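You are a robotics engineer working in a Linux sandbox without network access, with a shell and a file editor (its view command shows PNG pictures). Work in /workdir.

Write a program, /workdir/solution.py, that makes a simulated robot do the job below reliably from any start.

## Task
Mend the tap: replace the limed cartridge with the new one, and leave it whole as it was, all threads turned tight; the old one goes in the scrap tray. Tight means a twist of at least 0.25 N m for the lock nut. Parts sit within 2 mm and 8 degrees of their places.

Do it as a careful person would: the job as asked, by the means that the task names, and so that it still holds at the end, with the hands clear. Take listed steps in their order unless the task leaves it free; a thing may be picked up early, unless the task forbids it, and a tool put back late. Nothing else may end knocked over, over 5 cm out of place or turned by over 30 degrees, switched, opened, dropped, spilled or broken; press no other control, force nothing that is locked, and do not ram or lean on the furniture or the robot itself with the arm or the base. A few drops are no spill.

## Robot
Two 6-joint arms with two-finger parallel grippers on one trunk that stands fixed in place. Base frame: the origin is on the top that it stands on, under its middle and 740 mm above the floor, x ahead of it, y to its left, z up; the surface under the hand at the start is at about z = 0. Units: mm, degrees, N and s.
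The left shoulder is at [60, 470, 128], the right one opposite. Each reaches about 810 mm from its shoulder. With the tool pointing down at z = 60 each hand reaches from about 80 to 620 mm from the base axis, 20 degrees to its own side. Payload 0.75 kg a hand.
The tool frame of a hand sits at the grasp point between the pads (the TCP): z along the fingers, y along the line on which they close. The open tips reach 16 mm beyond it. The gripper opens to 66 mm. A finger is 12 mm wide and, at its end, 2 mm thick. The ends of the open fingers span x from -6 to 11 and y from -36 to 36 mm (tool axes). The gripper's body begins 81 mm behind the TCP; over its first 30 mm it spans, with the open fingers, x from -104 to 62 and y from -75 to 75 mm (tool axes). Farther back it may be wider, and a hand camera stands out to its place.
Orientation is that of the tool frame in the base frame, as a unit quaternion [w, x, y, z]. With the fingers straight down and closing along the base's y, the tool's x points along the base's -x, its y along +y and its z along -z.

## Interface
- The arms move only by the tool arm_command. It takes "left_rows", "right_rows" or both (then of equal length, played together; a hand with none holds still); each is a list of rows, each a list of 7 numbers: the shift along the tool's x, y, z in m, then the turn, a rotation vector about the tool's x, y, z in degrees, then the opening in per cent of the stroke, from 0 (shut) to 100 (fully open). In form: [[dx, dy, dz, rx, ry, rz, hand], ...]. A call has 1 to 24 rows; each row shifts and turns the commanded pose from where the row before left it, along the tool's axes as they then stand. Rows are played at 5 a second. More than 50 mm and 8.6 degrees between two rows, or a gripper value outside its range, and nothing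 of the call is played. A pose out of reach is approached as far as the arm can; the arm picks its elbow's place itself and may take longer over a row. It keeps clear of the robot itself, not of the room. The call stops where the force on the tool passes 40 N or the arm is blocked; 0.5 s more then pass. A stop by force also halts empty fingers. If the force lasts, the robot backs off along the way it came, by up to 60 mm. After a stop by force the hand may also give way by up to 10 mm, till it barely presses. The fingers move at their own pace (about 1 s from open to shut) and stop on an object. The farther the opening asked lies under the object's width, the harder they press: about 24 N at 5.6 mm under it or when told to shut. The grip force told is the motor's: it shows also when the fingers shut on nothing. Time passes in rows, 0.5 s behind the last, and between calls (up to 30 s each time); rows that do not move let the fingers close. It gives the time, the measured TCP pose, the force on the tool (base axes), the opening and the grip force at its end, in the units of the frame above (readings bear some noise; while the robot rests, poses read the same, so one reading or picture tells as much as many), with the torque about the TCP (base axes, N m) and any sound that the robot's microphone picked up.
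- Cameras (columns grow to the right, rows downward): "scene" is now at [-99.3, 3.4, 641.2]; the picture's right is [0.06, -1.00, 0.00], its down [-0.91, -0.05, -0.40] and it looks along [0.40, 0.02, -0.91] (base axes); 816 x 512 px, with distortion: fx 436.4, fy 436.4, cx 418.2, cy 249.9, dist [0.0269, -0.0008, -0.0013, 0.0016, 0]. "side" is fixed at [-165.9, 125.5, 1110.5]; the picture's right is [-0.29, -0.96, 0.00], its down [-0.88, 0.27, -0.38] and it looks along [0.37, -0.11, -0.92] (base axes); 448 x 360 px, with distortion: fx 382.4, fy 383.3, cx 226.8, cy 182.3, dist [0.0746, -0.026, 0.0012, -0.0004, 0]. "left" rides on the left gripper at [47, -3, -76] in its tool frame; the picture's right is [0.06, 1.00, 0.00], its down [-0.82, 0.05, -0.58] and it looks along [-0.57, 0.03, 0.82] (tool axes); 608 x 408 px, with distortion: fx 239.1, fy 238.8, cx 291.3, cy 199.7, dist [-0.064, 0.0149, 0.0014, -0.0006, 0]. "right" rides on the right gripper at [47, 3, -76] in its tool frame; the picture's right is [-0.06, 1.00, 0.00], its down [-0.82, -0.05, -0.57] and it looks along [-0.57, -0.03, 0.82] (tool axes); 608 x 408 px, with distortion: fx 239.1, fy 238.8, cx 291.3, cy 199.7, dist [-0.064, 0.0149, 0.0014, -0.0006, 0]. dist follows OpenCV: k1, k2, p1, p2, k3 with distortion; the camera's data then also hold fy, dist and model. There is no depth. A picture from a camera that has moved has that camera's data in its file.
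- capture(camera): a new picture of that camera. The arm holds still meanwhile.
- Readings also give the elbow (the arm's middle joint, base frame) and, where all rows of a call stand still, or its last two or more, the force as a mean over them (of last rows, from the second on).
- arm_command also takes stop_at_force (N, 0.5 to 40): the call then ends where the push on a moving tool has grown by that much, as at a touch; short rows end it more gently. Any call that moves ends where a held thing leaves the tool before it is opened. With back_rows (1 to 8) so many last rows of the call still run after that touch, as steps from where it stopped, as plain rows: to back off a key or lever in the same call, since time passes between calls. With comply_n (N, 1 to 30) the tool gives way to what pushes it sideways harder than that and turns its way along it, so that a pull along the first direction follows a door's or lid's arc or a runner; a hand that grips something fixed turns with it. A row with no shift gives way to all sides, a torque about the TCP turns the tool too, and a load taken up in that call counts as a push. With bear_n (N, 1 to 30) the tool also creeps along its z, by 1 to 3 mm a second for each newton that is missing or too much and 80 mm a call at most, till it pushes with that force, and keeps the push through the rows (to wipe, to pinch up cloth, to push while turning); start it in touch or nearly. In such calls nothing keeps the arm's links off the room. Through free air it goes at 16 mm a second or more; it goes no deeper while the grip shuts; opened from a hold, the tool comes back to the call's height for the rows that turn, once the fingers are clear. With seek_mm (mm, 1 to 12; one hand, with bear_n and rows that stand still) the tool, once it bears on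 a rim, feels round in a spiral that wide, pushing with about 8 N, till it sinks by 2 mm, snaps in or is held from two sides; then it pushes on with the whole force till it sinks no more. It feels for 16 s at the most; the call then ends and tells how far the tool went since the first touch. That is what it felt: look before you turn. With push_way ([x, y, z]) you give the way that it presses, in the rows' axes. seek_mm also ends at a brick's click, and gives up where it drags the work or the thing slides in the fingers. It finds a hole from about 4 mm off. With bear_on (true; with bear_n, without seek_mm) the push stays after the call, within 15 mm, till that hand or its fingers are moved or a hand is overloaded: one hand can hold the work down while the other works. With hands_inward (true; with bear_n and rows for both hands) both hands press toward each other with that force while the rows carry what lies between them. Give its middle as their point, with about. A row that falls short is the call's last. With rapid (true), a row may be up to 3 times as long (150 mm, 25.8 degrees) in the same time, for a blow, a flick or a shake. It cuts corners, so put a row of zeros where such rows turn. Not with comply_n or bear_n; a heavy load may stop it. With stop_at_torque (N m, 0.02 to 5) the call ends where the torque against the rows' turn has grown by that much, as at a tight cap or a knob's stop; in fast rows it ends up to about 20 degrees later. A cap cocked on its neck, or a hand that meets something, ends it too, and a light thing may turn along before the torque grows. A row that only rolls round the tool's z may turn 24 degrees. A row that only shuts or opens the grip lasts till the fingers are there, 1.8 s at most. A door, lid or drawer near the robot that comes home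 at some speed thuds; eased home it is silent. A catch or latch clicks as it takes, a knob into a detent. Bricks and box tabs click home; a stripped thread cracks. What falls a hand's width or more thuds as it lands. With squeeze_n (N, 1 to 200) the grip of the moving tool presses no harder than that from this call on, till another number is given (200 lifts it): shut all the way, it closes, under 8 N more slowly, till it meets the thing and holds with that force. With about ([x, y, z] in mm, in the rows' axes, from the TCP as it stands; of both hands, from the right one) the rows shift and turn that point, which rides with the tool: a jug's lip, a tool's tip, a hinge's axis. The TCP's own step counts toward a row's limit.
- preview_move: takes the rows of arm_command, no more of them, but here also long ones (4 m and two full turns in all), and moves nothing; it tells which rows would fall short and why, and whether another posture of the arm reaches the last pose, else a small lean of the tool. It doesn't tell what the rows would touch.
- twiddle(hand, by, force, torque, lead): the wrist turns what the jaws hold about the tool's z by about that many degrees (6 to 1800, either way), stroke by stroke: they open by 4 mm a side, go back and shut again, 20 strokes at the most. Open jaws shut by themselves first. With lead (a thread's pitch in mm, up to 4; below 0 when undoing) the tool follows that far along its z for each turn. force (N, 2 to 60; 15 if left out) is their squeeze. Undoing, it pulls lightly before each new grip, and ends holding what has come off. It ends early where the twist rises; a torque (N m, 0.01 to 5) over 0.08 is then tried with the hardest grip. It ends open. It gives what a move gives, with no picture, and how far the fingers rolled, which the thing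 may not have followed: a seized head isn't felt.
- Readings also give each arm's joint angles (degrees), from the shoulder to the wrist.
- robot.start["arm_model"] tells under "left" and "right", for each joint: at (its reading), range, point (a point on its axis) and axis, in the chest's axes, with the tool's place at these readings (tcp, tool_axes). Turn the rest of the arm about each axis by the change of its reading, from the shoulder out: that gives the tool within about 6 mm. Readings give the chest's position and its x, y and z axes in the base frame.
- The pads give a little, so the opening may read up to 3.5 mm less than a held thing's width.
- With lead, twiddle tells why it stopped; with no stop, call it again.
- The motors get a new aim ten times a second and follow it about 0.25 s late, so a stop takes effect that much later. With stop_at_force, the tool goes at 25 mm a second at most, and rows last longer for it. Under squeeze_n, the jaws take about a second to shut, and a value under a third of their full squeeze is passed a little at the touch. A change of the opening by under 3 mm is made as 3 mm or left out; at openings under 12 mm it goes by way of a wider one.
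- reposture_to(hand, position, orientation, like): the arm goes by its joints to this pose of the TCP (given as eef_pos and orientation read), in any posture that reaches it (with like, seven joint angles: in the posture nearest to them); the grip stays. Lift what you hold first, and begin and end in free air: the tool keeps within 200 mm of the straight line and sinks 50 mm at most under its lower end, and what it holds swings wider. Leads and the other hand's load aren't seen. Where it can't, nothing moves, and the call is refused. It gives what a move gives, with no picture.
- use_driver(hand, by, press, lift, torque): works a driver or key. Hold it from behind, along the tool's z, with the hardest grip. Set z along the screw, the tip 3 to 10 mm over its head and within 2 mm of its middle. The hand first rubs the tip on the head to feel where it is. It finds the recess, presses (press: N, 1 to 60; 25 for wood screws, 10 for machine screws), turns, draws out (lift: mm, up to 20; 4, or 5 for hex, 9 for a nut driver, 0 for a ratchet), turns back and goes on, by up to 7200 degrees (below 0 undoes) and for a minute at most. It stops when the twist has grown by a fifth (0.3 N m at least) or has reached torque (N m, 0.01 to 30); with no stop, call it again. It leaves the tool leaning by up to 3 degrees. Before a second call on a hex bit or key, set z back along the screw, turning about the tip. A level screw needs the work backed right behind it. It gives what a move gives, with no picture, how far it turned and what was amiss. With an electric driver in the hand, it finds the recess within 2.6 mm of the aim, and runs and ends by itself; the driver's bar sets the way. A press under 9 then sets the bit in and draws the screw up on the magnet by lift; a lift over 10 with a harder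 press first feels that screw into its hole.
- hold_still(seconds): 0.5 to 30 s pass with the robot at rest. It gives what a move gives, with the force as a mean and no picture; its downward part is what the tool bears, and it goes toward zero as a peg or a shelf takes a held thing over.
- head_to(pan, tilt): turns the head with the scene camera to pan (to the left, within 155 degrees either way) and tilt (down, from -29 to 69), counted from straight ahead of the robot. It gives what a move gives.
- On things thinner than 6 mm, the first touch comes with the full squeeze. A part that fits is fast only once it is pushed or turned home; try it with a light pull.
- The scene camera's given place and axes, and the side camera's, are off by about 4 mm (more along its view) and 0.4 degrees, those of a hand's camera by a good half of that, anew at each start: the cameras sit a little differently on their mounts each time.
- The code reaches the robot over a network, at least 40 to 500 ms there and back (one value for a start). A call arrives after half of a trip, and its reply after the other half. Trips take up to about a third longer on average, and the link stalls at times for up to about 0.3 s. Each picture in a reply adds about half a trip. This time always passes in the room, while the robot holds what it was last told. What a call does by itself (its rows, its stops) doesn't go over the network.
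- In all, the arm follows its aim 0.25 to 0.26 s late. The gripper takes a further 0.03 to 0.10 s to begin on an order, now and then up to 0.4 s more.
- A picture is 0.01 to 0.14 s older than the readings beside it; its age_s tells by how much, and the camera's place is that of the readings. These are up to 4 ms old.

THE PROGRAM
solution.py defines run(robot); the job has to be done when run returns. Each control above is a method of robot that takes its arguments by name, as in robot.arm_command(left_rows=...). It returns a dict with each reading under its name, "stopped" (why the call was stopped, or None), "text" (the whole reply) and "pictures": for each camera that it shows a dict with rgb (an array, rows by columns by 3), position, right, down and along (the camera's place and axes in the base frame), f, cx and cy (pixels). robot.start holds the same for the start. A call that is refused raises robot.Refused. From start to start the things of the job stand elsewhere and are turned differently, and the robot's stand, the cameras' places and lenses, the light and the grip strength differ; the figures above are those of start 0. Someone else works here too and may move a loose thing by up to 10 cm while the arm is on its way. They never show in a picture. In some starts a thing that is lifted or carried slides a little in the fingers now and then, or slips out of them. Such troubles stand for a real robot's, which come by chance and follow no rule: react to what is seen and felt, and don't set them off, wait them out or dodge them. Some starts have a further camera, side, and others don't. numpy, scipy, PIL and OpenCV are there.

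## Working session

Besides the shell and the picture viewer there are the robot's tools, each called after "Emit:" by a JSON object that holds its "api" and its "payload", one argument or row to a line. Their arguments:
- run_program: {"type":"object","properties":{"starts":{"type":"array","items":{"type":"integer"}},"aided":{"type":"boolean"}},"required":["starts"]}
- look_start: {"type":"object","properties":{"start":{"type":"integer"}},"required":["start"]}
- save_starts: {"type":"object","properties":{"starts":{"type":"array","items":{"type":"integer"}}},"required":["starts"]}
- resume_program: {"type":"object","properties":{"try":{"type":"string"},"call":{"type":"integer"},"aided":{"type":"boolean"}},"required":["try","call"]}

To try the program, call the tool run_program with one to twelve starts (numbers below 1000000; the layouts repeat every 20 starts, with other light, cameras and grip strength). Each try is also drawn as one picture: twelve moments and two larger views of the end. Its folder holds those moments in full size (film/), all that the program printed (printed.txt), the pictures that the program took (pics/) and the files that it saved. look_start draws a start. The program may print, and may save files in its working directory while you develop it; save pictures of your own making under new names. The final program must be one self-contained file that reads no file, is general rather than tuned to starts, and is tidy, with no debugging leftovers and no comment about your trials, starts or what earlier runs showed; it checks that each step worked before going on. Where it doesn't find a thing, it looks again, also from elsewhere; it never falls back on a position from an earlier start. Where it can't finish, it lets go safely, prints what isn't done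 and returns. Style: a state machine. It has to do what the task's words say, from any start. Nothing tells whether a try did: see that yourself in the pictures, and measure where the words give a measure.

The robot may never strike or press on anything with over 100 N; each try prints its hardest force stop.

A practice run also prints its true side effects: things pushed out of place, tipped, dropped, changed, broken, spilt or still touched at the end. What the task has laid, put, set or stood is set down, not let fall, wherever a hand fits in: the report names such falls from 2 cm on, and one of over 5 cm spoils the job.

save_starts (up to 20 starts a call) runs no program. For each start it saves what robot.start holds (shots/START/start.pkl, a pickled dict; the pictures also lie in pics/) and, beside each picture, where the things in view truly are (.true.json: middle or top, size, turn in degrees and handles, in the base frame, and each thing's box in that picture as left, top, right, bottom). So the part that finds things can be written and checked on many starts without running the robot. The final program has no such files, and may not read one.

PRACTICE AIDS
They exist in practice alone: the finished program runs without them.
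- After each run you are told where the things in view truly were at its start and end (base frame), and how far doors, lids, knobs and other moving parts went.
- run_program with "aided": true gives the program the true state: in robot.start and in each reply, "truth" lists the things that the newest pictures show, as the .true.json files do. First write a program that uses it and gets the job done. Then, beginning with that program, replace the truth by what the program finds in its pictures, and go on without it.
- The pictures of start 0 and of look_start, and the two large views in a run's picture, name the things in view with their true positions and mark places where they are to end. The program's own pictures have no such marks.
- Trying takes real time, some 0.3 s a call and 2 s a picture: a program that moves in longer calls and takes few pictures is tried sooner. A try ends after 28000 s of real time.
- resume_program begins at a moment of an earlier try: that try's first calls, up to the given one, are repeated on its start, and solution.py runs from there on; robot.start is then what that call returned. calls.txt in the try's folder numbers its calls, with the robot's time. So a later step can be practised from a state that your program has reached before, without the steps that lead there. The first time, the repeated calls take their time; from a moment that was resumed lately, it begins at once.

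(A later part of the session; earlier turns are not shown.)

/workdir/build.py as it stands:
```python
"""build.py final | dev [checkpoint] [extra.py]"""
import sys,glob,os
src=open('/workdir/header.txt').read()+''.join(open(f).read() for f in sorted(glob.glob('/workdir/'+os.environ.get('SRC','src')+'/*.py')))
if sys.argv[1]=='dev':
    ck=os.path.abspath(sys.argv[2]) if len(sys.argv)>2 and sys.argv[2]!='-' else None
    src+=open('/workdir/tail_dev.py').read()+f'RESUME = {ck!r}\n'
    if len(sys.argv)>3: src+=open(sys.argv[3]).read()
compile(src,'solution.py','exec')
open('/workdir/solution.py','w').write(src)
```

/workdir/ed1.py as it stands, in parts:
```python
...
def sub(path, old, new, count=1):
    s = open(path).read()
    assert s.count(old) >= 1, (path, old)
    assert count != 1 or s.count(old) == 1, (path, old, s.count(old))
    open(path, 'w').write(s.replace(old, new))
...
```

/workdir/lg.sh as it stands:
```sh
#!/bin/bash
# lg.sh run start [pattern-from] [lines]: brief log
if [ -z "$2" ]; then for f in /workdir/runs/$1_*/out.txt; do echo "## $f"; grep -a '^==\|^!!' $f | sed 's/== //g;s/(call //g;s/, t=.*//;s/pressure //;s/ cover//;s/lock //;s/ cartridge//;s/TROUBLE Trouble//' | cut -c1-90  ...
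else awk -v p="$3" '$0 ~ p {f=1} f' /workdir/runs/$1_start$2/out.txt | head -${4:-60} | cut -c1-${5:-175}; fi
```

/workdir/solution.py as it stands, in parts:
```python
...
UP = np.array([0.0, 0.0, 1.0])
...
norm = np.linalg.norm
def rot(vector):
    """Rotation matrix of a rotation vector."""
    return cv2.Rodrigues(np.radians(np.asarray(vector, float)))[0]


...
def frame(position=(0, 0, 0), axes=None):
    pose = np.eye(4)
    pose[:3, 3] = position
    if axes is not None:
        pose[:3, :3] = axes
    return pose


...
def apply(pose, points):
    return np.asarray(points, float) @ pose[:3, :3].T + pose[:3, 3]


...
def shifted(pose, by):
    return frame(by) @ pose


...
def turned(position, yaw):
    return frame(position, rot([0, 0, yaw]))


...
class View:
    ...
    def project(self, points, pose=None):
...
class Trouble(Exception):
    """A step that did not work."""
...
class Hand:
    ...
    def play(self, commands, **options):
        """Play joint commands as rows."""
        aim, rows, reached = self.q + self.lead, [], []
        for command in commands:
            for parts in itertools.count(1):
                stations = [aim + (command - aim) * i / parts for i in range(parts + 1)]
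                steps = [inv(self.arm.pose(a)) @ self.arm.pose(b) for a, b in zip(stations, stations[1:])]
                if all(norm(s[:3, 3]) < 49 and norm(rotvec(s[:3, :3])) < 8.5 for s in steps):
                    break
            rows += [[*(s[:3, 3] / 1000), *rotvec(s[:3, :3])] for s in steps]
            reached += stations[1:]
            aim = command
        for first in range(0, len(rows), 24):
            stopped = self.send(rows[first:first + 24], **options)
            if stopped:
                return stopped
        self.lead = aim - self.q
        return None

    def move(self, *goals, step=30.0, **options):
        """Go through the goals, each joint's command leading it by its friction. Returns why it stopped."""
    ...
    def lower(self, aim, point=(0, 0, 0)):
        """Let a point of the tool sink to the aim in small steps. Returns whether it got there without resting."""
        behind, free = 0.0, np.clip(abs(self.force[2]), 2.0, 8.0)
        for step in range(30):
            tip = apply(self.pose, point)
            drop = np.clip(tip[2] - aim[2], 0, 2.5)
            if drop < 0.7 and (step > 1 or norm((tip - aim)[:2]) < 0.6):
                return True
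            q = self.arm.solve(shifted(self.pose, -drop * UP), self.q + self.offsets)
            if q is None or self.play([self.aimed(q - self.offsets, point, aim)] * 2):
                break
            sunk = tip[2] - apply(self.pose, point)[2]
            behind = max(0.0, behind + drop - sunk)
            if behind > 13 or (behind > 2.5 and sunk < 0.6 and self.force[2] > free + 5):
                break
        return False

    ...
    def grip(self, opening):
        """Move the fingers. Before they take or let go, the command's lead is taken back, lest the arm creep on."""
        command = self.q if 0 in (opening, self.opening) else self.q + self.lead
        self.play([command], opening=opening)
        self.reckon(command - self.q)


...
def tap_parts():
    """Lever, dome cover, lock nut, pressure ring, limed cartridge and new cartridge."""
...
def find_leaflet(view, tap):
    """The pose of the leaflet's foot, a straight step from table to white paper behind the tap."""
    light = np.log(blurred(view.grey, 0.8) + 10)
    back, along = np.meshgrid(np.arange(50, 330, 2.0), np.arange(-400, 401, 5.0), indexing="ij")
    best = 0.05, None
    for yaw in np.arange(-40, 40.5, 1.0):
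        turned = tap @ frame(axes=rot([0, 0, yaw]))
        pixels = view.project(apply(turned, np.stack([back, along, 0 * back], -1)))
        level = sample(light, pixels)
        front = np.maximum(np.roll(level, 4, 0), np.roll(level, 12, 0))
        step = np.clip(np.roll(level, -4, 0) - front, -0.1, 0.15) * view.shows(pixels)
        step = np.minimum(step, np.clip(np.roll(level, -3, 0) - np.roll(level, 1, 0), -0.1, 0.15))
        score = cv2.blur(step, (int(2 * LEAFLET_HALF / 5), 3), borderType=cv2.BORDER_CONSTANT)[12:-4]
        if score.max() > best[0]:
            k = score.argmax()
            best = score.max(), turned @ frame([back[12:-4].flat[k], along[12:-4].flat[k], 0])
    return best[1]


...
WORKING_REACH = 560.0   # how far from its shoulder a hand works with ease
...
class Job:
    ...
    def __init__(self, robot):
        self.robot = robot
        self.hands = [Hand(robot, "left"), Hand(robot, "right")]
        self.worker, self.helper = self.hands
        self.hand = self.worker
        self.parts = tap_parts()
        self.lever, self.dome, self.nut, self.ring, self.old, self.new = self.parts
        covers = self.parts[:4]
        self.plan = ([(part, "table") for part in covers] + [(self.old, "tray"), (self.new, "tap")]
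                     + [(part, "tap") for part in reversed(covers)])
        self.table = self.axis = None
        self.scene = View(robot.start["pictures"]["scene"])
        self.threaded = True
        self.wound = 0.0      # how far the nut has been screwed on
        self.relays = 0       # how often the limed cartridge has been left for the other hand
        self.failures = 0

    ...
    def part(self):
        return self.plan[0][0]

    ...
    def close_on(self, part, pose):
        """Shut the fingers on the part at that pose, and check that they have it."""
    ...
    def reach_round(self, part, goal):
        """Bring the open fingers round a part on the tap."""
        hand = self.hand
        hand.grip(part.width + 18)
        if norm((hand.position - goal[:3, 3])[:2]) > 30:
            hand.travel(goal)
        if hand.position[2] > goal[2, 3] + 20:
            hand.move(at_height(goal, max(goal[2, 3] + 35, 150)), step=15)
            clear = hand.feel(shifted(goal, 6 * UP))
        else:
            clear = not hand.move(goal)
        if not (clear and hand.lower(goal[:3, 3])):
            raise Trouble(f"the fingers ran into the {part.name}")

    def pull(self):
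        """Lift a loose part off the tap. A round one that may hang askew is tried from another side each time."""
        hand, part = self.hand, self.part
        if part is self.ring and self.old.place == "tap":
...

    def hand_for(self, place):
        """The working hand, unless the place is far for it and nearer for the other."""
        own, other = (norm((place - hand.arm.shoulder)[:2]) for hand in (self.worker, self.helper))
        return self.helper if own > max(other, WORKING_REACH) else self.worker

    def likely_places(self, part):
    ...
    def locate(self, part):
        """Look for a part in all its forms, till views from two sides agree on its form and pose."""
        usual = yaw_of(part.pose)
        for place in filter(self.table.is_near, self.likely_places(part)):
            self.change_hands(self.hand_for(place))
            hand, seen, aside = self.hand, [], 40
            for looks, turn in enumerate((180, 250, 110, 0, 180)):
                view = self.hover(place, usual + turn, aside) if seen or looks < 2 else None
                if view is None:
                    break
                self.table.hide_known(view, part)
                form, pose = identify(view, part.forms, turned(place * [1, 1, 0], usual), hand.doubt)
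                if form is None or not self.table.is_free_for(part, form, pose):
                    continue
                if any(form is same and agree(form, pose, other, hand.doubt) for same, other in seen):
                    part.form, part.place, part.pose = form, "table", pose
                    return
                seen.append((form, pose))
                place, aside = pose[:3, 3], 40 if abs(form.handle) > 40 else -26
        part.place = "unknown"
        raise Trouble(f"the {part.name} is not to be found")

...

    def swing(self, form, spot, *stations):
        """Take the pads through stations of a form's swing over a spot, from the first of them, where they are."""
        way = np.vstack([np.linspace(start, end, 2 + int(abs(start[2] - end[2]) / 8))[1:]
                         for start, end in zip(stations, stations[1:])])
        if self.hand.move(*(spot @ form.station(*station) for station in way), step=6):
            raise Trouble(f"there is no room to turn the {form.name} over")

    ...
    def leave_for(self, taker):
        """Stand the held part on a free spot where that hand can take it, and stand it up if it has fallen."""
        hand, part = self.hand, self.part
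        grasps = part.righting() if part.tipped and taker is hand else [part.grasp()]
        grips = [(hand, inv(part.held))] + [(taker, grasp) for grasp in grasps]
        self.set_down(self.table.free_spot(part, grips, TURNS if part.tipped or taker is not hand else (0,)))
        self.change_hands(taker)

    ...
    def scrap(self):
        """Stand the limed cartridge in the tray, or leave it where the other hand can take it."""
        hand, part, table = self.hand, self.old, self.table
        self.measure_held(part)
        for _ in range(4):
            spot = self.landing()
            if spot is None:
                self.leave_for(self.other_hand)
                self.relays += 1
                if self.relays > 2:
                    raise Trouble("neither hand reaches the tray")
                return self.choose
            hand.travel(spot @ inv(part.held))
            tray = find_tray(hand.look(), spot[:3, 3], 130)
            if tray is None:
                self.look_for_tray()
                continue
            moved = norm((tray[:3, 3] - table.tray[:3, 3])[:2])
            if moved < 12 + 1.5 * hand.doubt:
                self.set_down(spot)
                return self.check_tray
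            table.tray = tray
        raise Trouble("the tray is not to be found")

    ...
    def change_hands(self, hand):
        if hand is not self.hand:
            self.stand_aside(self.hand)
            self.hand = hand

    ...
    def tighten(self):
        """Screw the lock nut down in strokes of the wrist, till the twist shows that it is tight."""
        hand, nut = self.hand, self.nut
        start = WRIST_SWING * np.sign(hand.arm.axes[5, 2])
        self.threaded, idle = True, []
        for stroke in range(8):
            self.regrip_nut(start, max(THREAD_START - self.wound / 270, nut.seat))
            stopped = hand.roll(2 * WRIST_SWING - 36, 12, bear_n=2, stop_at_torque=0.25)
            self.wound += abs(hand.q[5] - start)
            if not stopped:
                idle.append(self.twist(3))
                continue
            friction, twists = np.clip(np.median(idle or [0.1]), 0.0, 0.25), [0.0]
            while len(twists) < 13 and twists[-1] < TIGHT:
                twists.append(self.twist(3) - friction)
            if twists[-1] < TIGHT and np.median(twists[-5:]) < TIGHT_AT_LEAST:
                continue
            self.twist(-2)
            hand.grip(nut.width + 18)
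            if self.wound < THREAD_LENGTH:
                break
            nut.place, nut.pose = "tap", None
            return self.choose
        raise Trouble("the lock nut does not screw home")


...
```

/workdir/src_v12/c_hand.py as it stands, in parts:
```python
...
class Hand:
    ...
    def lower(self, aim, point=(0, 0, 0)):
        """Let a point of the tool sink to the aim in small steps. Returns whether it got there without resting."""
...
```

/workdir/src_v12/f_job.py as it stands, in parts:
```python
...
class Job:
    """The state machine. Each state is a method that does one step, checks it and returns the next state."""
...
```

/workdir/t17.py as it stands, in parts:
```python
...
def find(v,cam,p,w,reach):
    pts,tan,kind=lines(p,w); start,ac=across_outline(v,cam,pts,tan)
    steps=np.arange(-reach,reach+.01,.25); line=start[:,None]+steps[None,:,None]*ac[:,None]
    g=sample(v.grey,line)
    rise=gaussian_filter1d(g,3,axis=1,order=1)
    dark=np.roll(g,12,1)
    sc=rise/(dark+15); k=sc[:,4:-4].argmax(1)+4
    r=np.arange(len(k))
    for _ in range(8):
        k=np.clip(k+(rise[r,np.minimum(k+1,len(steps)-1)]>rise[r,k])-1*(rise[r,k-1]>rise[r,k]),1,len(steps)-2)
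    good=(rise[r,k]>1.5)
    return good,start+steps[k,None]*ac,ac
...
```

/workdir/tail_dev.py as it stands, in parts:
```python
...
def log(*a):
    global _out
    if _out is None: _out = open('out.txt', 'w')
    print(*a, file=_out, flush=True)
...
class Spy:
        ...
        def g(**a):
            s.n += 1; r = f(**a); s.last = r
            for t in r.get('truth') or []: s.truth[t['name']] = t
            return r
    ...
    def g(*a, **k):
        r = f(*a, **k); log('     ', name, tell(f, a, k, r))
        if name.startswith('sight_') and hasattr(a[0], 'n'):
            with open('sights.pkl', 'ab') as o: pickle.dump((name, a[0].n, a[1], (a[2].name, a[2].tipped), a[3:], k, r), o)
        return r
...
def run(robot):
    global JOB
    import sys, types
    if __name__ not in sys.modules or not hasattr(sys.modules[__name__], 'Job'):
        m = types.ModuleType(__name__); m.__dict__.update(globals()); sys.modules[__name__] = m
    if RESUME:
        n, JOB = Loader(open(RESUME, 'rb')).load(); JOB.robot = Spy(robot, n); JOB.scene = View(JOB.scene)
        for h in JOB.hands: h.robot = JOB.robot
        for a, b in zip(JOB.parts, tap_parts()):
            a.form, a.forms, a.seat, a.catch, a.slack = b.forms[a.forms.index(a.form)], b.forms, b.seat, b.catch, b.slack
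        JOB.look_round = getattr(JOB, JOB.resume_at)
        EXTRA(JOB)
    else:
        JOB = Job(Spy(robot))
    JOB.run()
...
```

View /workdir/v/m.png

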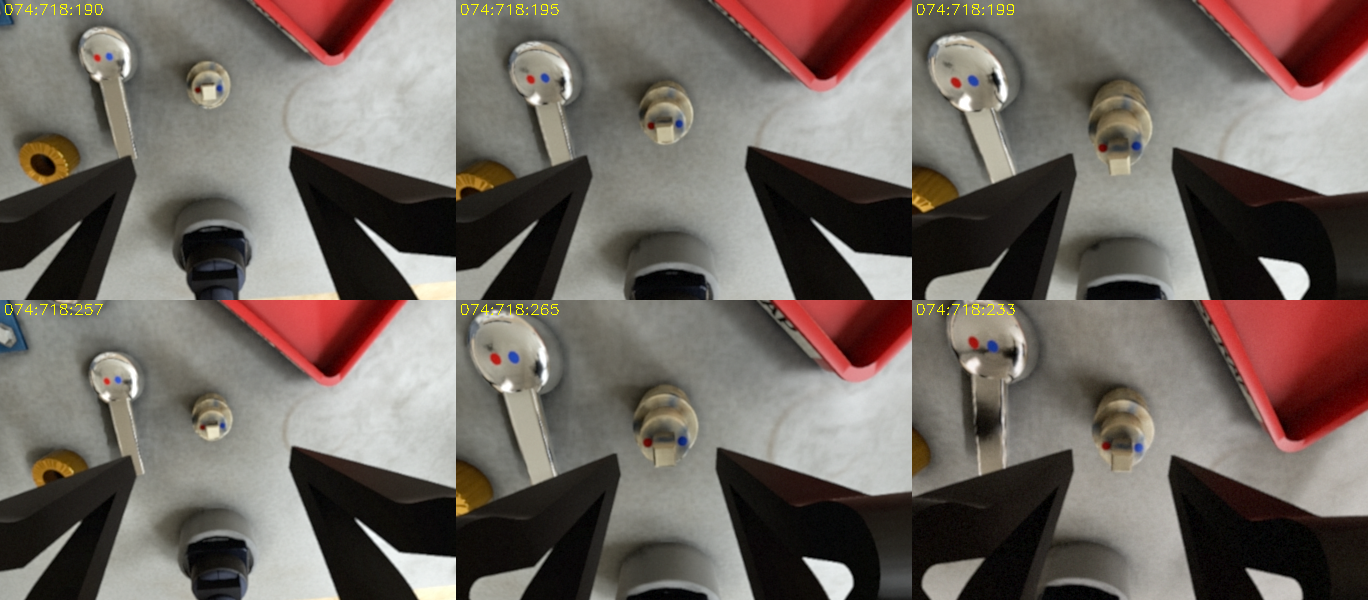

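```bash
cd /workdir && cat ed1.py | head -20; cat > ed6.py <<'EOF'
from ed1 import *
sub(J, """        self.hand = self.worker
        self.parts = tap_parts()""", """        self.hand = self.worker       # the hand in use
        self.scrapper = self.worker   # the hand that is to put the limed cartridge in the tray
        self.parts = tap_parts()""")
sub(J, """                    self.hand = self.worker
                    return self.survey""", """                    self.hand = self.scrapper = self.worker
                    return self.survey""")
sub(J, '''    def hand_for(self, place):
        """The working hand, unless the place is far for it and nearer for the other."""
        own, other = (norm((place - hand.arm.shoulder)[:2]) for hand in (self.worker, self.helper))
        return self.helper if own > max(other, WORKING_REACH) else self.worker
''', '''    def hand_for(self, part, place):
        """The hand that is to put the part in its place, unless it is far for that one and nearer for the other."""
        taker = self.scrapper if part is self.old else self.worker
        nearest = min(self.hands, key=lambda hand: norm(place - hand.arm.shoulder))
        return nearest if norm((place - taker.arm.shoulder)[:2]) > WORKING_REACH else taker
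''')
sub(J, "self.change_hands(self.hand_for(place))", "self.change_hands(self.hand_for(part, place))")
sub(J, """                self.leave_for(self.other_hand)
                self.relays += 1
""", """                self.scrapper = self.other_hand
                self.leave_for(self.scrapper)
                self.relays += 1
""")
sub(J, """            raise Trouble(f"the fingers ran into the {part.name}")
        self.close_on(part, part.pose)
""", """            raise Trouble(f"the fingers ran into the {part.name}")
        if part.cap:
            self.feel_for_cap(part, opening)
        self.close_on(part, part.pose)
""")
sub(J, '''    def swing(self, form, spot, *stations):''', '''    def feel_for_cap(self, cartridge, opening):
        """If the fingertips shut on a cartridge's wide body, it stands higher than it looked: go up to its cap."""
        hand = self.hand
        hand.grip(0)
        if abs(hand.width - 2 * cartridge.radius) < 3:
            hand.grip(opening)
            cartridge.pose, goal = shifted(cartridge.pose, 6 * UP), shifted(hand.pose, 6 * UP)
            hand.move(goal, goal)

    def swing(self, form, spot, *stations):''')
sub(J, "for stroke in range(8):", "for _ in range(8):")
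sub(H, "aim, rows, reached = self.q + self.lead, [], []", "aim, rows = self.q + self.lead, []")
sub(H, "            reached += stations[1:]\n", "")
sub(H, "behind, free = 0.0,", "lag, free = 0.0,")
sub(H, "behind = max(0.0, behind + drop - sunk)", "lag = max(0.0, lag + drop - sunk)")
sub(H, "if behind > 13 or (behind > 2.5 and", "if lag > 13 or (lag > 2.5 and")
sub(T, "turned = tap @ frame(axes=rot([0, 0, yaw]))", "facing = tap @ turned((0, 0, 0), yaw)")
sub(T, "pixels = view.project(apply(turned, np.stack", "pixels = view.project(apply(facing, np.stack")
sub(T, "best = score.max(), turned @ frame([back", "best = score.max(), facing @ frame([back")
EOF
python3 ed6.py && sed -i 's/^        EXTRA(JOB)/        JOB.__dict__.setdefault("scrapper", JOB.worker)\n        EXTRA(JOB)/' tail_dev.py && python3 build.py final && python3 unused.py; awk 'length>120' solution.py; python3 build.py dev runs/074_start718/ck_174.pkl
```

```text
import re
def sub(path, old, new, count=1):
    s = open(path).read()
    assert s.count(old) >= 1, (path, old)
    assert count != 1 or s.count(old) == 1, (path, old, s.count(old))
    open(path, 'w').write(s.replace(old, new))
H, J, P, T = 'src/c_hand.py', 'src/f_job.py', 'src/d_parts.py', 'src/e_table.py'
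```

Emit:
{"api": "resume_program", "payload": {
  "try": "074_start718",
  "call": 174,
  "aided": true
}}

```text
start 718: the program ran to its end; ended at 862 s after 335 calls; force stops 0; side effects: none; picture: runs/075_start718/film.png
truly, at the start (base frame, mm): cartridge middle [312.0, 359.0, 40.0], turned -54.0 degrees; dome cover middle [288.0, 220.0, 95.0], turned -90.0 degrees; tap lever middle [254.0, 220.0, 132.0], turned -90.0 degrees; scrap tray top [284.0, -93.0, 4.0], turned -127.0 degrees; toilet roll middle [468.0, -400.0, 49.0], turned -11.0 degrees; leaflet middle [545.0, 284.0, 133.0], turned -75.0 degrees
truly, at the end (base frame, mm): cartridge middle [288.0, 220.0, 93.0], turned -91.0 degrees; dome cover middle [287.0, 220.0, 95.0], turned -90.0 degrees; tap lever middle [254.0, 220.0, 132.0], turned -91.0 degrees; limed cartridge middle [287.0, -86.0, 44.0], turned -89.0 degrees; scrap tray top [284.0, -93.0, 4.0], turned -127.0 degrees; toilet roll middle [468.0, -400.0, 49.0], turned -11.0 degrees; leaflet middle [545.0, 284.0, 133.0], turned -75.0 degrees
The limed cartridge is in the tray.
The new cartridge is on the tap.
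Setback: the pressure ring is no longer where it was.
The pressure ring is on the tap.
The lock nut is on the tap.
The dome cover is on the tap.
The lever is on the tap.
The tap is mended.
```

```bash
cd /workdir; ./lg.sh 075; ./lg.sh 075 718 '== fetch limed' 45 160 | sed 's/  */ /g;s/{.*//';  ./lg.sh 075 718 '== fetch pressure' 32 160 | sed 's/  */ /g;s/{.*//'
```

```text
## /workdir/runs/075_start718/out.txt
scrap limed 174;fetch limed 186;scrap limed 209;check_tray limed 228;fetch new 234;fit new 253;inspect new 273;fetch ring 277;!!  the ring is no longer where it was;recover ring 286;search_table ring 288;fetch ring 301;fit ring 323;inspect ring 338;square_stem ring 338;fetch nut 348;fit nut 367;tighten nut 380;fetch dome 429;fit dome 449;inspect dome 470;fetch lever 470;fit lever 488;inspect lever 503;finish  507;
== fetch limed cartridge (call 186, t=10)
 [187] r1 opening=66 [11.6 -691.9 324.2][-0.9 0.3] y0.2 F=[-1 1 0] Mz=0.0 w=66.0 
 [188] r24 [-88.3 -366. 218.3][0.3 -1.7] y127.0 F=[-2 -5 -2] Mz=-0.09 w=66.0 
 [189] r11 [-131.7 -228.4 172.2][0.6 -1.4] y-179.8 F=[-2 -8 -3] Mz=-0.07 w=66.0 
 [191] LOOK limed cartridge=[-108.3 -228. 40. ]/-89.0/t0
 sight_cartridge limed cartridge: [-118.1 -230.3 0.3][0.5 -0.2] y-12.9 
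 [192] r2 [-131.5 -228.4 181.1][0.6 -1.6] y-179.8 F=[-2 -6 -3] Mz=-0.06 w=66.0 
 [193] r3 [-116.5 -229.5 177.4][-0.3 -0.6] y167.0 F=[ 2 10 2] Mz=0.06 w=66.0 
 [194] r4 sforce=12 [-119.4 -230. 120.6][0.2 0.2] y167.0 F=[1 1 2] Mz=0.09 w=66.0 
 [196] LOOK limed cartridge=[-108.3 -228. 40. ]/-89.0/t0
 sight_cartridge limed cartridge: [-124.5 -228.1 -9.4][8.1 0.1] y2.3 
 [197] r1 opening=40.6 [-120.4 -231.2 118.7][0.3 -0.1] y167.1 F=[ 0 -3 1] Mz=0.06 w=41.1 
 [198] r4 sforce=12 [-111.6 -227.5 90.][-7.8 -0.] y-178.1 F=[-2 -7 0] Mz=-0.08 w=41.1 
 [200] LOOK limed cartridge=[-108.3 -228. 40. ]/-89.0/t0
 sight_cartridge limed cartridge: [-111.6 -230. 0.9][-0.5 0.8] y1.8 
 [201] r3 sforce=12 [-114.2 -229.7 70.][-0.7 -0.2] y-177.8 F=[ 2 8 -1] Mz=0.07 w=41.1 
 [202] r2 [-114.1 -229.2 68.4][-0.4 0.1] y-177.7 F=[2 7 0] Mz=0.04 w=41.1 
 [203] r2 [-113.4 -229.3 67.3][-0.2 0.2] y-177.7 F=[ 1 6 -1] Mz=0.04 w=41.1 
 [204] r2 [-113.5 -229. 67.4][-0.1 0.3] y-177.8 F=[2 4 1] Mz=0.07 w=41.1 
 [205] r2 [-113.4 -228.9 66.7][-0.1 0.4] y-177.8 F=[2 4 1] Mz=0.01 w=41.1 
 [206] r2 [-113.7 -229.5 65.4][-0.1 0.3] y-177.8 F=[2 5 0] Mz=0.03 w=41.1 
 [207] r1 opening=0 [-112.8 -229.9 65.5][0.1 0.2] y-177.7 F=[-1 2 1] Mz=0.05 w=22.4 
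 [208] r1 opening=0 [-112.9 -229.8 65.6][0.1 0.2] y-177.7 F=[0 1 1] Mz=0.0 w=22.4 
 [209] r13 [-113.4 -231.3 180.5][0.1 -0.] y-177.7 F=[ 0 0 -4] Mz=-0.01 w=22.4 
== scrap limed cartridge (call 209, t=369)
 [211] LOOK limed cartridge=[-108.3 -229. 156. ]/-90.0/t1
 sight_dots limed cartridge: [2.9 -0.1 64.3][0.1 0.] y-177.2
 [212] r6 [-7.5 -310.8 183.1][0. 0.6] y-177.4 F=[3 6 1] Mz=-0.06 w=22.4 
 [214] LOOK limed cartridge=[ -2.3 -310. 157. ]/-90.0/t1
 find_tray [-13.3 -312.1 0.][0. 0.] y54.0
 [215] r2 [-10.4 -310.1 183.4][-0.1 0.4] y-176.9 F=[-3 -6 -3] Mz=-0.02 w=22.4 
 [216] r9 sforce=12 [-5.4 -308.7 88.8][0.3 -0.1] y-176.9 F=[1 1 2] Mz=0.03 w=22.4 
 [217] r2 [-6.5 -309.6 85.7][0. -0.1] y-177.2 F=[0 1 2] Mz=0.06 w=22.4 
 [218] r2 [-6.2 -308.2 82.4][0. 0.1] y-177.3 F=[1 2 1] Mz=0.09 w=22.4 
 [219] r2 [-6.4 -308.6 81.][0. 0.1] y-177.2 F=[1 1 2] Mz=0.04 w=22.4 
 [220] r2 [-6.3 -308.3 79.5][0.1 0.2] y-177.2 F=[0 1 2] Mz=0.03 w=22.4 
 [221] r2 [-6.5 -309. 76.4][0.1 0.2] y-177.3 F=[1 0 2] Mz=0.03 w=22.4 
 [222] r2 [-6.3 -308.5 73.8][0. 0.1] y-177.3 F=[1 1 1] Mz=0.02 w=22.4 
 [223] r2 [-6. -308.2 71.8][0.1 0.2] y-177.2 F=[0 1 2] Mz=0.0 w=22.4 
 [224] r2 [-5.8 -308.4 69.6][0.1 0.2] y-177.3 F=[0 1 5] Mz=0.06 w=22.4 
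 [225] r2 [-5.5 -307.9 69.5][0.2 0.3] y-177.3 F=[-2 -2 5] Mz=0.05 w=22.4 
 [226] r2 [-5.5 -307.9 69.5][0.2 0.4] y-177.4 F=[ 0 2 12] Mz=0.06 w=22.4 
 [227] r1 opening=40.6 [-5.3 -307.6 69.2][0.3 0.4] y-177.3 F=[0 0 1] Mz=0.0 w=40.5 
 [228] r12 [-5. -307.5 178.4][0.2 0.1] y-177.4 F=[ 0 0 -3] Mz=0.0 w=40.5 
== check_tray limed cartridge (call 228, t=395)
== fetch pressure ring (call 277, t=471)
 [278] l1 opening=66 [-0.1 1.8 158.7][0.2 -0.3] y-180.0 F=[ 2 -3 0] Mz=-0.06 w=65.6 
 [279] l3 [-1.5 3.6 181.1][-0. -0.1] y-179.9 F=[ 0 0 -3] Mz=-0.07 w=65.6 
 [280] l8 [73.1 -131.1 182.8][-0.1 -0.] y-179.8 F=[-6 6 -2] Mz=-0.08 w=65.6 
 [282] LOOK pressure ring=[ 96.1 -131.9 5. ]/-90.0/t0
 sight_round pressure ring: [96.5 -129. -0.2][0. 0.] y0.2 
 [283] l2 [95.5 -128.5 182.6][-0.2 0.1] y-179.4 F=[-6 5 -3] Mz=0.07 w=65.6 
 [284] l8 sforce=12 [95.1 -129. 64.5][0.3 -0.2] y-179.9 F=[0 0 2] Mz=0.06 w=65.6 
 [286] LOOK pressure ring=[ 61.1 -183.9 5. ]/-90.0/t0
 sight_round pressure ring: None 
!! TROUBLE Trouble the pressure ring is no longer where it was
== recover pressure ring (call 286, t=487)
 [287] l1 opening=79.6 [94.5 -129. 63.9][0.2 -0.1] y180.0 F=[0 0 2] Mz=0.03 w=65.6 
 [288] l13 [94.6 -130.1 177.6][0. 0.3] y179.7 F=[-4 5 -2] Mz=0.03 w=65.6 
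== search_table pressure ring (call 288, t=492)
 [289] l1 opening=66 [94.6 -130.2 178.1][0.1 0.3] y179.7 F=[-3 5 -2] Mz=0.04 w=65.6 
 [290] l4 [136.3 -129.3 180.1][-0.2 0.4] y-179.8 F=[-8 8 -4] Mz=0.06 w=65.6 
 [292] LOOK pressure ring=[ 61.1 -183.9 5. ]/-90.0/t0
 sight_round pressure ring: [60.8 -181.5 -1.4][-0.1 0.] y0.2 
 sight_fallen pressure ring: [72.4 -173.7 -0.2][0. -0.1] y-74.1 
 identify tipped 90/1 [72.4 -173.7 -0.2][0. 0.] y-74.1
 [293] l1 opening=66 [136.7 -129.4 180.3][-0.2 0.3] y-179.7 F=[-6 7 -2] Mz=0.08 w=65.6 
 [294] l15 [63.9 -198.4 181.5][-0. 0.] y-109.9 F=[-6 10 -4] Mz=-0.08 w=65.6 
 [296] LOOK pressure ring=[ 61.1 -183.9 5. ]/-90.0/t0
 sight_round pressure ring: [61.9 -180.9 -0.5][0. 0.2] y0.2 
 sight_fallen pressure ring: [22.4 -212.8 0.4][-0.1 0.] y137.1 
 identify tipped 0/0 [61.9 -180.9 -0.5][0. 0.] y0.2
 [297] l1 opening=66 [63.8 -199. 181.7][0. -0.] y-109.9 F=[-5 7 -2] Mz=-0.06 w=65.6 
 [298] l24 [65.2 -167. 176.2][-0.1 0.2] y32.4 F=[ 6 -9 2] Mz=-0.02 w=65.6 
 [299] l9 [66.2 -156.2 177.][-0.1 0.1] y80.0 F=[ 4 -7 2] Mz=-0.11 w=65.6 
 [301] LOOK pressure ring=[ 61.1 -183.9 5. ]/-90.0/t0
 sight_round pressure ring: [62.7 -180.3 0.5][-0. -0.] y0.2 
```

```bash
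cd /workdir && cat x_stop.py; cat > x_low.py <<'EOF'
_ffc = Job.feel_for_cap
def feel_for_cap(job, part, opening):
    h = job.hand
    part.pose = shifted(part.pose, -8 * UP); g = shifted(h.pose, -8 * UP); h.lower(g[:3, 3]); log('SABOTAGE low')
    return _ffc(job, part, opening)
Job.feel_for_cap = feel_for_cap
_insp = Job.inspect
def inspect(job):
    _insp(job); return None
Job.inspect = inspect
EOF
python3 build.py dev runs/074_start718/ck_174.pkl x_low.py
```

```text
def _stop(job):
    log('STOP'); return None
Job.fetch = _stop
```

Emit:
{"api": "resume_program", "payload": {
  "try": "074_start718",
  "call": 174,
  "aided": true
}}

```text
start 718: the program ran to its end; ended at 776 s after 268 calls; force stops 0; side effects: none; picture: runs/076_start718/film.png
truly, at the start (base frame, mm): cartridge middle [312.0, 359.0, 40.0], turned -54.0 degrees; dome cover middle [288.0, 220.0, 95.0], turned -90.0 degrees; tap lever middle [254.0, 220.0, 132.0], turned -90.0 degrees; scrap tray top [284.0, -93.0, 4.0], turned -127.0 degrees; toilet roll middle [468.0, -400.0, 49.0], turned -11.0 degrees; leaflet middle [545.0, 284.0, 133.0], turned -75.0 degrees
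truly, at the end (base frame, mm): cartridge middle [288.0, 220.0, 93.0], turned -90.0 degrees; pressure ring middle [384.0, 90.0, 5.0], turned -90.0 degrees; dome cover middle [287.0, 93.0, 19.0], turned -89.0 degrees; tap lever middle [226.0, 43.0, 17.0], turned -91.0 degrees; lock nut middle [119.0, 163.0, 15.0], turned -38.0 degrees; limed cartridge middle [282.0, -87.0, 21.0], turned 91.0 degrees; scrap tray top [284.0, -93.0, 4.0], turned -127.0 degrees; leaflet middle [545.0, 284.0, 133.0], turned -75.0 degrees; toilet roll middle [468.0, -400.0, 49.0], turned -11.0 degrees; scrap tray middle [284.0, -93.0, 15.0], turned -127.0 degrees
Setback: the limed cartridge slipped.
Setback: the limed cartridge lay too close to its neighbour.
Setback: the limed cartridge slipped.
The limed cartridge is in the tray.
```

```bash
cd /workdir; ./lg.sh 076; ./lg.sh 076 718 'SABOTAGE' 150 160 | sed 's/  */ /g;s/{.*//' | grep -v ' r2 \| l2 '
```

```text
## /workdir/runs/076_start718/out.txt
scrap limed 174;fetch limed 184;!! TROUBLE Slip the limed slipped;after_slip limed 214;search_table limed 217;fetch limed 229;!!  the limed lay too close to its neighbour;recover limed 252;search_table limed 254;fetch limed 266;!! TROUBLE Slip the limed slipped;after_slip limed 284;search_table limed 287;fetch limed 348;scrap limed 367;check_tray limed 384;fetch new 390;fit new 414;inspect new 438;
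SABOTAGE low
 [210] r1 opening=0 [-115.6 -229.2 53.2][0.5 0.2] y-179.0 F=[1 0 0] Mz=-0.08 w=33.7 
 [211] r1 opening=40.6 [-115.2 -229.2 53.3][0.6 0.3] y-178.9 F=[ 0 1 -1] Mz=-0.02 w=40.5 
 [213] r1 opening=0 [-114.4 -228.6 58.7][0.8 0.3] y-178.9 F=[0 4 0] Mz=-0.03 w=22.4 
 [214] r13 [-114.8 -228.8 135.4][0.8 0.5] y-178.4 F=[1 3 0] Mz=-0.04 w=0.0 STOP row 9 (right hand): the held thing left the tool; the c 
!! TROUBLE Slip the limed cartridge slipped
== after_slip limed cartridge (call 214, t=374)
 [215] r1 opening=0 [-115.1 -229.8 134.4][0.6 0.3] y-178.5 F=[-1 -3 0] Mz=-0.03 w=0.0 
 [216] r1 opening=28.6 [-115. -229.4 133.3][0.7 0.4] y-178.5 F=[1 3 2] Mz=0.0 w=28.9 
 [217] r7 [-115.3 -230.1 192.2][0.4 -0.5] y-178.6 F=[-2 -7 -3] Mz=-0.05 w=28.9 
== search_table limed cartridge (call 217, t=379)
 [218] r1 opening=66 [-114.8 -229.4 192.1][0.4 -0.4] y-178.7 F=[-1 -2 0] Mz=-0.03 w=66.0 
 [219] r5 [-29.1 -310.8 174.8][-0.3 -0.8] y-179.0 F=[4 8 2] Mz=-0.09 w=66.0 
 [221] LOOK limed cartridge=[-162.3 -178. 18. ]/-88.0/t90
 find_tray [-16.3 -312.1 0.][0. 0.] y54.0
 something_in False 
 [222] r1 opening=66 [-29.3 -311.1 174.8][-0.3 -0.8] y-179.0 F=[3 6 2] Mz=-0.05 w=66.0 
 [223] r5 [-77.2 -228.3 182.9][-0.2 -0.1] y-178.8 F=[-2 -8 -3] Mz=0.1 w=66.0 
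 [225] LOOK limed cartridge=[-162.3 -178. 18. ]/-88.0/t90
 sight_cartridge limed cartridge: None 
 sight_fallen limed cartridge: [-155.4 -179.3 3.8][0.3 0.] y2.2 
 identify tipped 90/0 [-155.2 -179.3 3.8][0. 0.] y2.2
 [226] r1 opening=66 [-77.2 -227.7 183.2][-0.2 -0.1] y-178.7 F=[-2 -6 -2] Mz=0.06 w=66.0 
 [227] r8 [-123.9 -152.7 182.7][0.3 0.2] y-139.4 F=[-1 -8 -2] Mz=-0.08 w=66.0 
 [229] LOOK limed cartridge=[-162.3 -178. 18. ]/-88.0/t90
 sight_cartridge limed cartridge: None 
 sight_fallen limed cartridge: [-150.6 -179.3 3.4][-0.2 -0.] y3.9 
 identify tipped 90/0 [-150.7 -179.3 3.4][0. 0.] y3.9
== fetch limed cartridge (call 229, t=396)
 [230] r1 opening=66 [-124.2 -152.3 182.8][0.3 0.3] y-139.3 F=[-2 -6 -1] Mz=-0.08 w=66.0 
 [231] r18 [-165.3 -155.7 177.7][0.3 -0.4] y124.2 F=[ 2 14 2] Mz=0.05 w=66.0 
 [233] LOOK limed cartridge=[-162.3 -178. 18. ]/-88.0/t90
 sight_fallen limed cartridge: [-152.7 -180.3 4.1][0.3 0.] y3.0 
 [234] r12 [-153.3 -180.8 182.8][-0.2 -0.1] y-177.2 F=[ 2 12 2] Mz=-0.07 w=66.0 
 [235] r8 sforce=12 [-155.4 -180. 84.5][0.2 0.8] y-176.8 F=[0 1 2] Mz=0.04 w=66.0 
 [237] LOOK limed cartridge=[-162.3 -178. 18. ]/-88.0/t90
 sight_fallen limed cartridge: [-147.6 -179.4 2.8][1.1 0.] y2.0 
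 [238] r1 opening=0 [-155.6 -179.5 83.3][0.3 1.] y-176.8 F=[1 3 1] Mz=-0.01 w=0.0 
 [239] r3 sforce=12 [-148.3 -173. 66.8][-0.3 -0.6] y-178.3 F=[-2 -8 -1] Mz=0.09 w=0.0 
 [251] r8 sforce=25 [-147.2 -198.8 51.5][-0.3 0.1] y-178.6 F=[1 7 4] Mz=-0.05 w=0.0 
 [252] r14 [-147.4 -200.5 172.5][-0.5 -0.7] y-178.7 F=[-2 -4 -3] Mz=0.09 w=0.0 
!! TROUBLE Trouble the limed cartridge lay too close to its neighbour
== recover limed cartridge (call 252, t=436)
 [253] r1 opening=14 [-147.4 -200.3 172.9][-0.5 -0.6] y-178.7 F=[1 3 0] Mz=0.0 w=13.9 
== search_table limed cartridge (call 254, t=438)
 [255] r1 opening=66 [-147.3 -199.2 186.8][-0.4 -0.1] y-178.7 F=[-1 1 1] Mz=-0.01 w=66.0 
 [256] r7 [-42.8 -312.7 181.1][-0.4 0.1] y-178.7 F=[3 6 2] Mz=-0.06 w=66.0 
 [258] LOOK limed cartridge=[-161.3 -201. 18. ]/-88.0/t90
 find_tray [-16.3 -312.1 0.][0. 0.] y54.0
 something_in False 
 [259] r1 opening=66 [-42.8 -313. 181.1][-0.4 0.1] y-178.8 F=[2 6 2] Mz=-0.08 w=66.0 
 [260] r8 [-108.6 -176.2 184.1][0.4 -0.1] y-177.7 F=[-2 -9 -3] Mz=0.01 w=66.0 
 [262] LOOK limed cartridge=[-161.3 -201. 18. ]/-88.0/t90
 sight_cartridge limed cartridge: None 
 sight_fallen limed cartridge: [-151.3 -202.9 4.2][0. 0.] y3.8 
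 identify tipped 90/0 [-151.3 -202.9 4.2][0. 0.] y3.8
 [263] r1 opening=66 [-108.7 -175.5 183.9][0.4 -0.] y-177.8 F=[ 0 -4 0] Mz=0.02 w=66.0 
 [264] r8 [-121.4 -174.8 177.4][0.2 -0.2] y-138.0 F=[ 2 10 2] Mz=-0.04 w=66.0 
 [266] LOOK limed cartridge=[-161.3 -201. 18. ]/-88.0/t90
 sight_cartridge limed cartridge: None 
 sight_fallen limed cartridge: [-151.5 -202. 3.6][-0.3 -0.] y3.9 
 identify tipped 90/0 [-151.6 -202. 3.6][0. 0.] y3.9
== fetch limed cartridge (call 266, t=456)
 [267] r1 opening=66 [-121.7 -175. 178.1][0.2 -0.1] y-137.9 F=[3 8 1] Mz=-0.04 w=66.0 
 [268] r19 [-167.2 -180.9 182.][0. 0.2] y124.2 F=[ 2 11 3] Mz=0.07 w=66.0 
 [270] LOOK limed cartridge=[-161.3 -201. 18. ]/-88.0/t90
 sight_fallen limed cartridge: [-153.1 -203.1 3.6][0.2 0.] y2.9 
 [271] r21 [-150.9 -203.9 182.6][-0.2 0.1] y2.7 F=[ 2 10 1] Mz=0.11 w=66.0 
 [272] r8 sforce=12 [-152.4 -203.5 80.5][-0.1 0.5] y2.5 F=[1 1 2] Mz=0.05 w=66.0 
 [274] LOOK limed cartridge=[-161.3 -201. 18. ]/-88.0/t90
 sight_fallen limed cartridge: [-150.4 -201.8 2.1][1.3 0.1] y2.0 
 [275] r1 opening=52 [-152.1 -204.4 79.3][0.1 0.2] y2.4 F=[ 0 -2 2] Mz=0.06 w=52.0 
 [278] LOOK limed cartridge=[-161.3 -201. 18. ]/-88.0/t90
 sight_fallen limed cartridge: None 
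 [279] r3 sforce=12 [-148.8 -200.6 37.3][0.2 -0.1] y2.0 F=[0 0 2] Mz=-0.02 w=52.0 
 [283] r1 opening=0 [-148. -199.2 30.2][0.5 0.9] y2.2 F=[1 6 2] Mz=-0.02 w=33.7 
 [284] r16 [-148.6 -200.6 94.7][0.3 0.1] y2.1 F=[0 2 1] Mz=0.0 w=0.0 STOP row 8 (right hand): the held thing left the tool; the c 
!! TROUBLE Slip the limed cartridge slipped
== after_slip limed cartridge (call 284, t=492)
 [285] r1 opening=0 [-148.6 -200.6 94.6][0.3 0.1] y2.1 F=[0 2 0] Mz=0.05 w=0.0 
 [286] r1 opening=40 [-148.7 -200.6 94.6][0.3 0.1] y2.1 F=[1 0 0] Mz=0.02 w=40.1 
 [287] r11 [-149.2 -200.6 193.9][0.1 -0.1] y2.3 F=[-2 -8 -4] Mz=-0.05 w=40.1 
== search_table limed cartridge (call 287, t=497)
 [288] r1 opening=66 [-149.2 -200.5 194.2][0.1 -0.] y2.3 F=[ 0 -5 -2] Mz=0.0 w=66.0 
 [289] r8 [10.3 -311.8 181.2][-0.5 -0.1] y2.1 F=[4 7 2] Mz=-0.05 w=66.0 
 [291] LOOK limed cartridge=[-141.3 -224. 18. ]/94.0/t90
 find_tray [-10.3 -309.1 0.][0. 0.] y54.0
 something_in False 
 [292] r18 [22.1 -693.5 285.1][-0.5 1.6] y44.9 F=[-3 1 -4] Mz=-0.04 w=66.0 
 [293] l1 opening=66 [23.2 251.6 286.5][-0.8 -1.3] y-44.3 F=[2 0 1] Mz=-0.06 w=65.6 
 [294] l24 [-29. -83.3 191.2][-0.3 1.2] y-159.3 F=[-3 4 -1] Mz=0.04 w=65.6 
 [295] l5 [-38.5 -140.7 175.3][-0.2 1.4] y-178.7 F=[-2 5 -2] Mz=0.06 w=65.6 
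 [297] LOOK limed cartridge=[-141.3 -224. 18. ]/94.0/t90
 sight_dots lever: [-28.8 -177.4 0.6][0. 0.] y-0.9
 identify tipped 0/0 [-28.8 -177.4 0.6][0. 0.] y-0.9
 [298] l1 opening=66 [-38.5 -141.2 175.5][-0.2 1.3] y-178.7 F=[-2 4 -1] Mz=0.06 w=65.6 
 [299] l13 [-15.7 -139.3 179.1][0.1 0.3] y-109.2 F=[-2 4 -2] Mz=-0.08 w=65.6 
 [301] LOOK limed cartridge=[-141.3 -224. 18. ]/94.0/t90
 sight_dots lever: None
 sight_fallen lever: None 
 sight_fallen lever: [-25.6 -175.8 -0.5][0.3 -0.1] y-7.2 
 sight_fallen lever: [-25.3 -169.9 1.5][0. -0.] y11.8 
 identify tipped 90/-1 [-25.3 -169.9 1.5][0. 0.] y11.8
 [302] l1 opening=66 [-15.2 -139.6 179.2][0.1 0.2] y-109.1 F=[-2 3 -1] Mz=-0.09 w=65.6 
 [303] l20 [7.1 -195.3 181.2][-0.1 0.3] y141.3 F=[-4 7 -2] Mz=0.07 w=65.6 
 [305] LOOK limed cartridge=[-141.3 -224. 18. ]/94.0/t90
 sight_dots lever: [-29. -177.2 0.3][0. 0.] y-0.7
 identify tipped 0/0 [-29. -177.2 0.3][0. 0.] y-0.7
 [306] l1 opening=66 [7.1 -195.8 181.3][-0. 0.2] y141.3 F=[-2 6 -2] Mz=0.07 w=65.6 
 [307] l7 [40.6 -126.4 178.5][-0.3 -0.1] y-179.8 F=[ 4 -6 1] Mz=-0.08 w=65.6 
 [309] LOOK limed cartridge=[-141.3 -224. 18. ]/94.0/t90
 sight_round dome cover: [-2.3 -126.8 -3.3][-0.1 -0.] y0.2 
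 sight_fallen dome cover: None 
 sight_round dome cover: None 
 identify tipped 0/0 [-2.3 -126.8 -3.3][0. 0.] y0.2
 [310] l1 opening=66 [40.5 -125.9 178.9][-0.2 -0.] y-179.8 F=[ 4 -5 1] Mz=-0.04 w=65.6 
 [311] l14 [-12.2 -151.9 181.6][0.2 0.3] y-109.9 F=[ 4 -7 1] Mz=-0.05 w=65.6 
 [313] LOOK limed cartridge=[-141.3 -224. 18. ]/94.0/t90
 sight_round dome cover: [-0.3 -127.4 -6.][-0. 0.] y0.2 
 sight_fallen dome cover: None 
 sight_round dome cover: None 
 identify tipped 0/0 [-0.3 -127.4 -6.][0. 0.] y0.2
 [314] l1 opening=66 [-12.9 -151.5 182.][0.2 0.4] y-109.9 F=[ 2 -3 0] Mz=-0.06 w=65.6 
 [315] l11 [-129.1 -59. 184.3][0.4 -0.5] y-179.7 F=[ 2 -5 1] Mz=0.09 w=65.6 
 [317] LOOK limed cartridge=[-141.3 -224. 18. ]/94.0/t90
 sight_round lock nut: [-168.9 -56.8 -2.8][-0.1 -0.] y0.2 
 sight_fallen lock nut: None 
 sight_round lock nut: None 
 identify tipped 0/0 [-168.9 -56.9 -2.8][0. 0.] y0.2
 [318] l1 opening=66 [-129.4 -58.5 184.2][0.4 -0.5] y-179.8 F=[ 1 -5 1] Mz=0.04 w=65.6 
 [319] l15 [-177.8 -79.1 181.5][0.2 -0.1] y-110.3 F=[ 0 5 -2] Mz=-0.04 w=65.6 
 [321] LOOK limed cartridge=[-141.3 -224. 18. ]/94.0/t90
 sight_round lock nut: [-167.4 -56.9 -0.9][0. 0.] y0.2 
```

```bash
cd /workdir && rm -rf src_v13 && cp -r src src_v13 && python3 build.py dev -; df -h /workdir | tail -1
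```

```text
/dev/vda        252G   38G   44G  47% /
```

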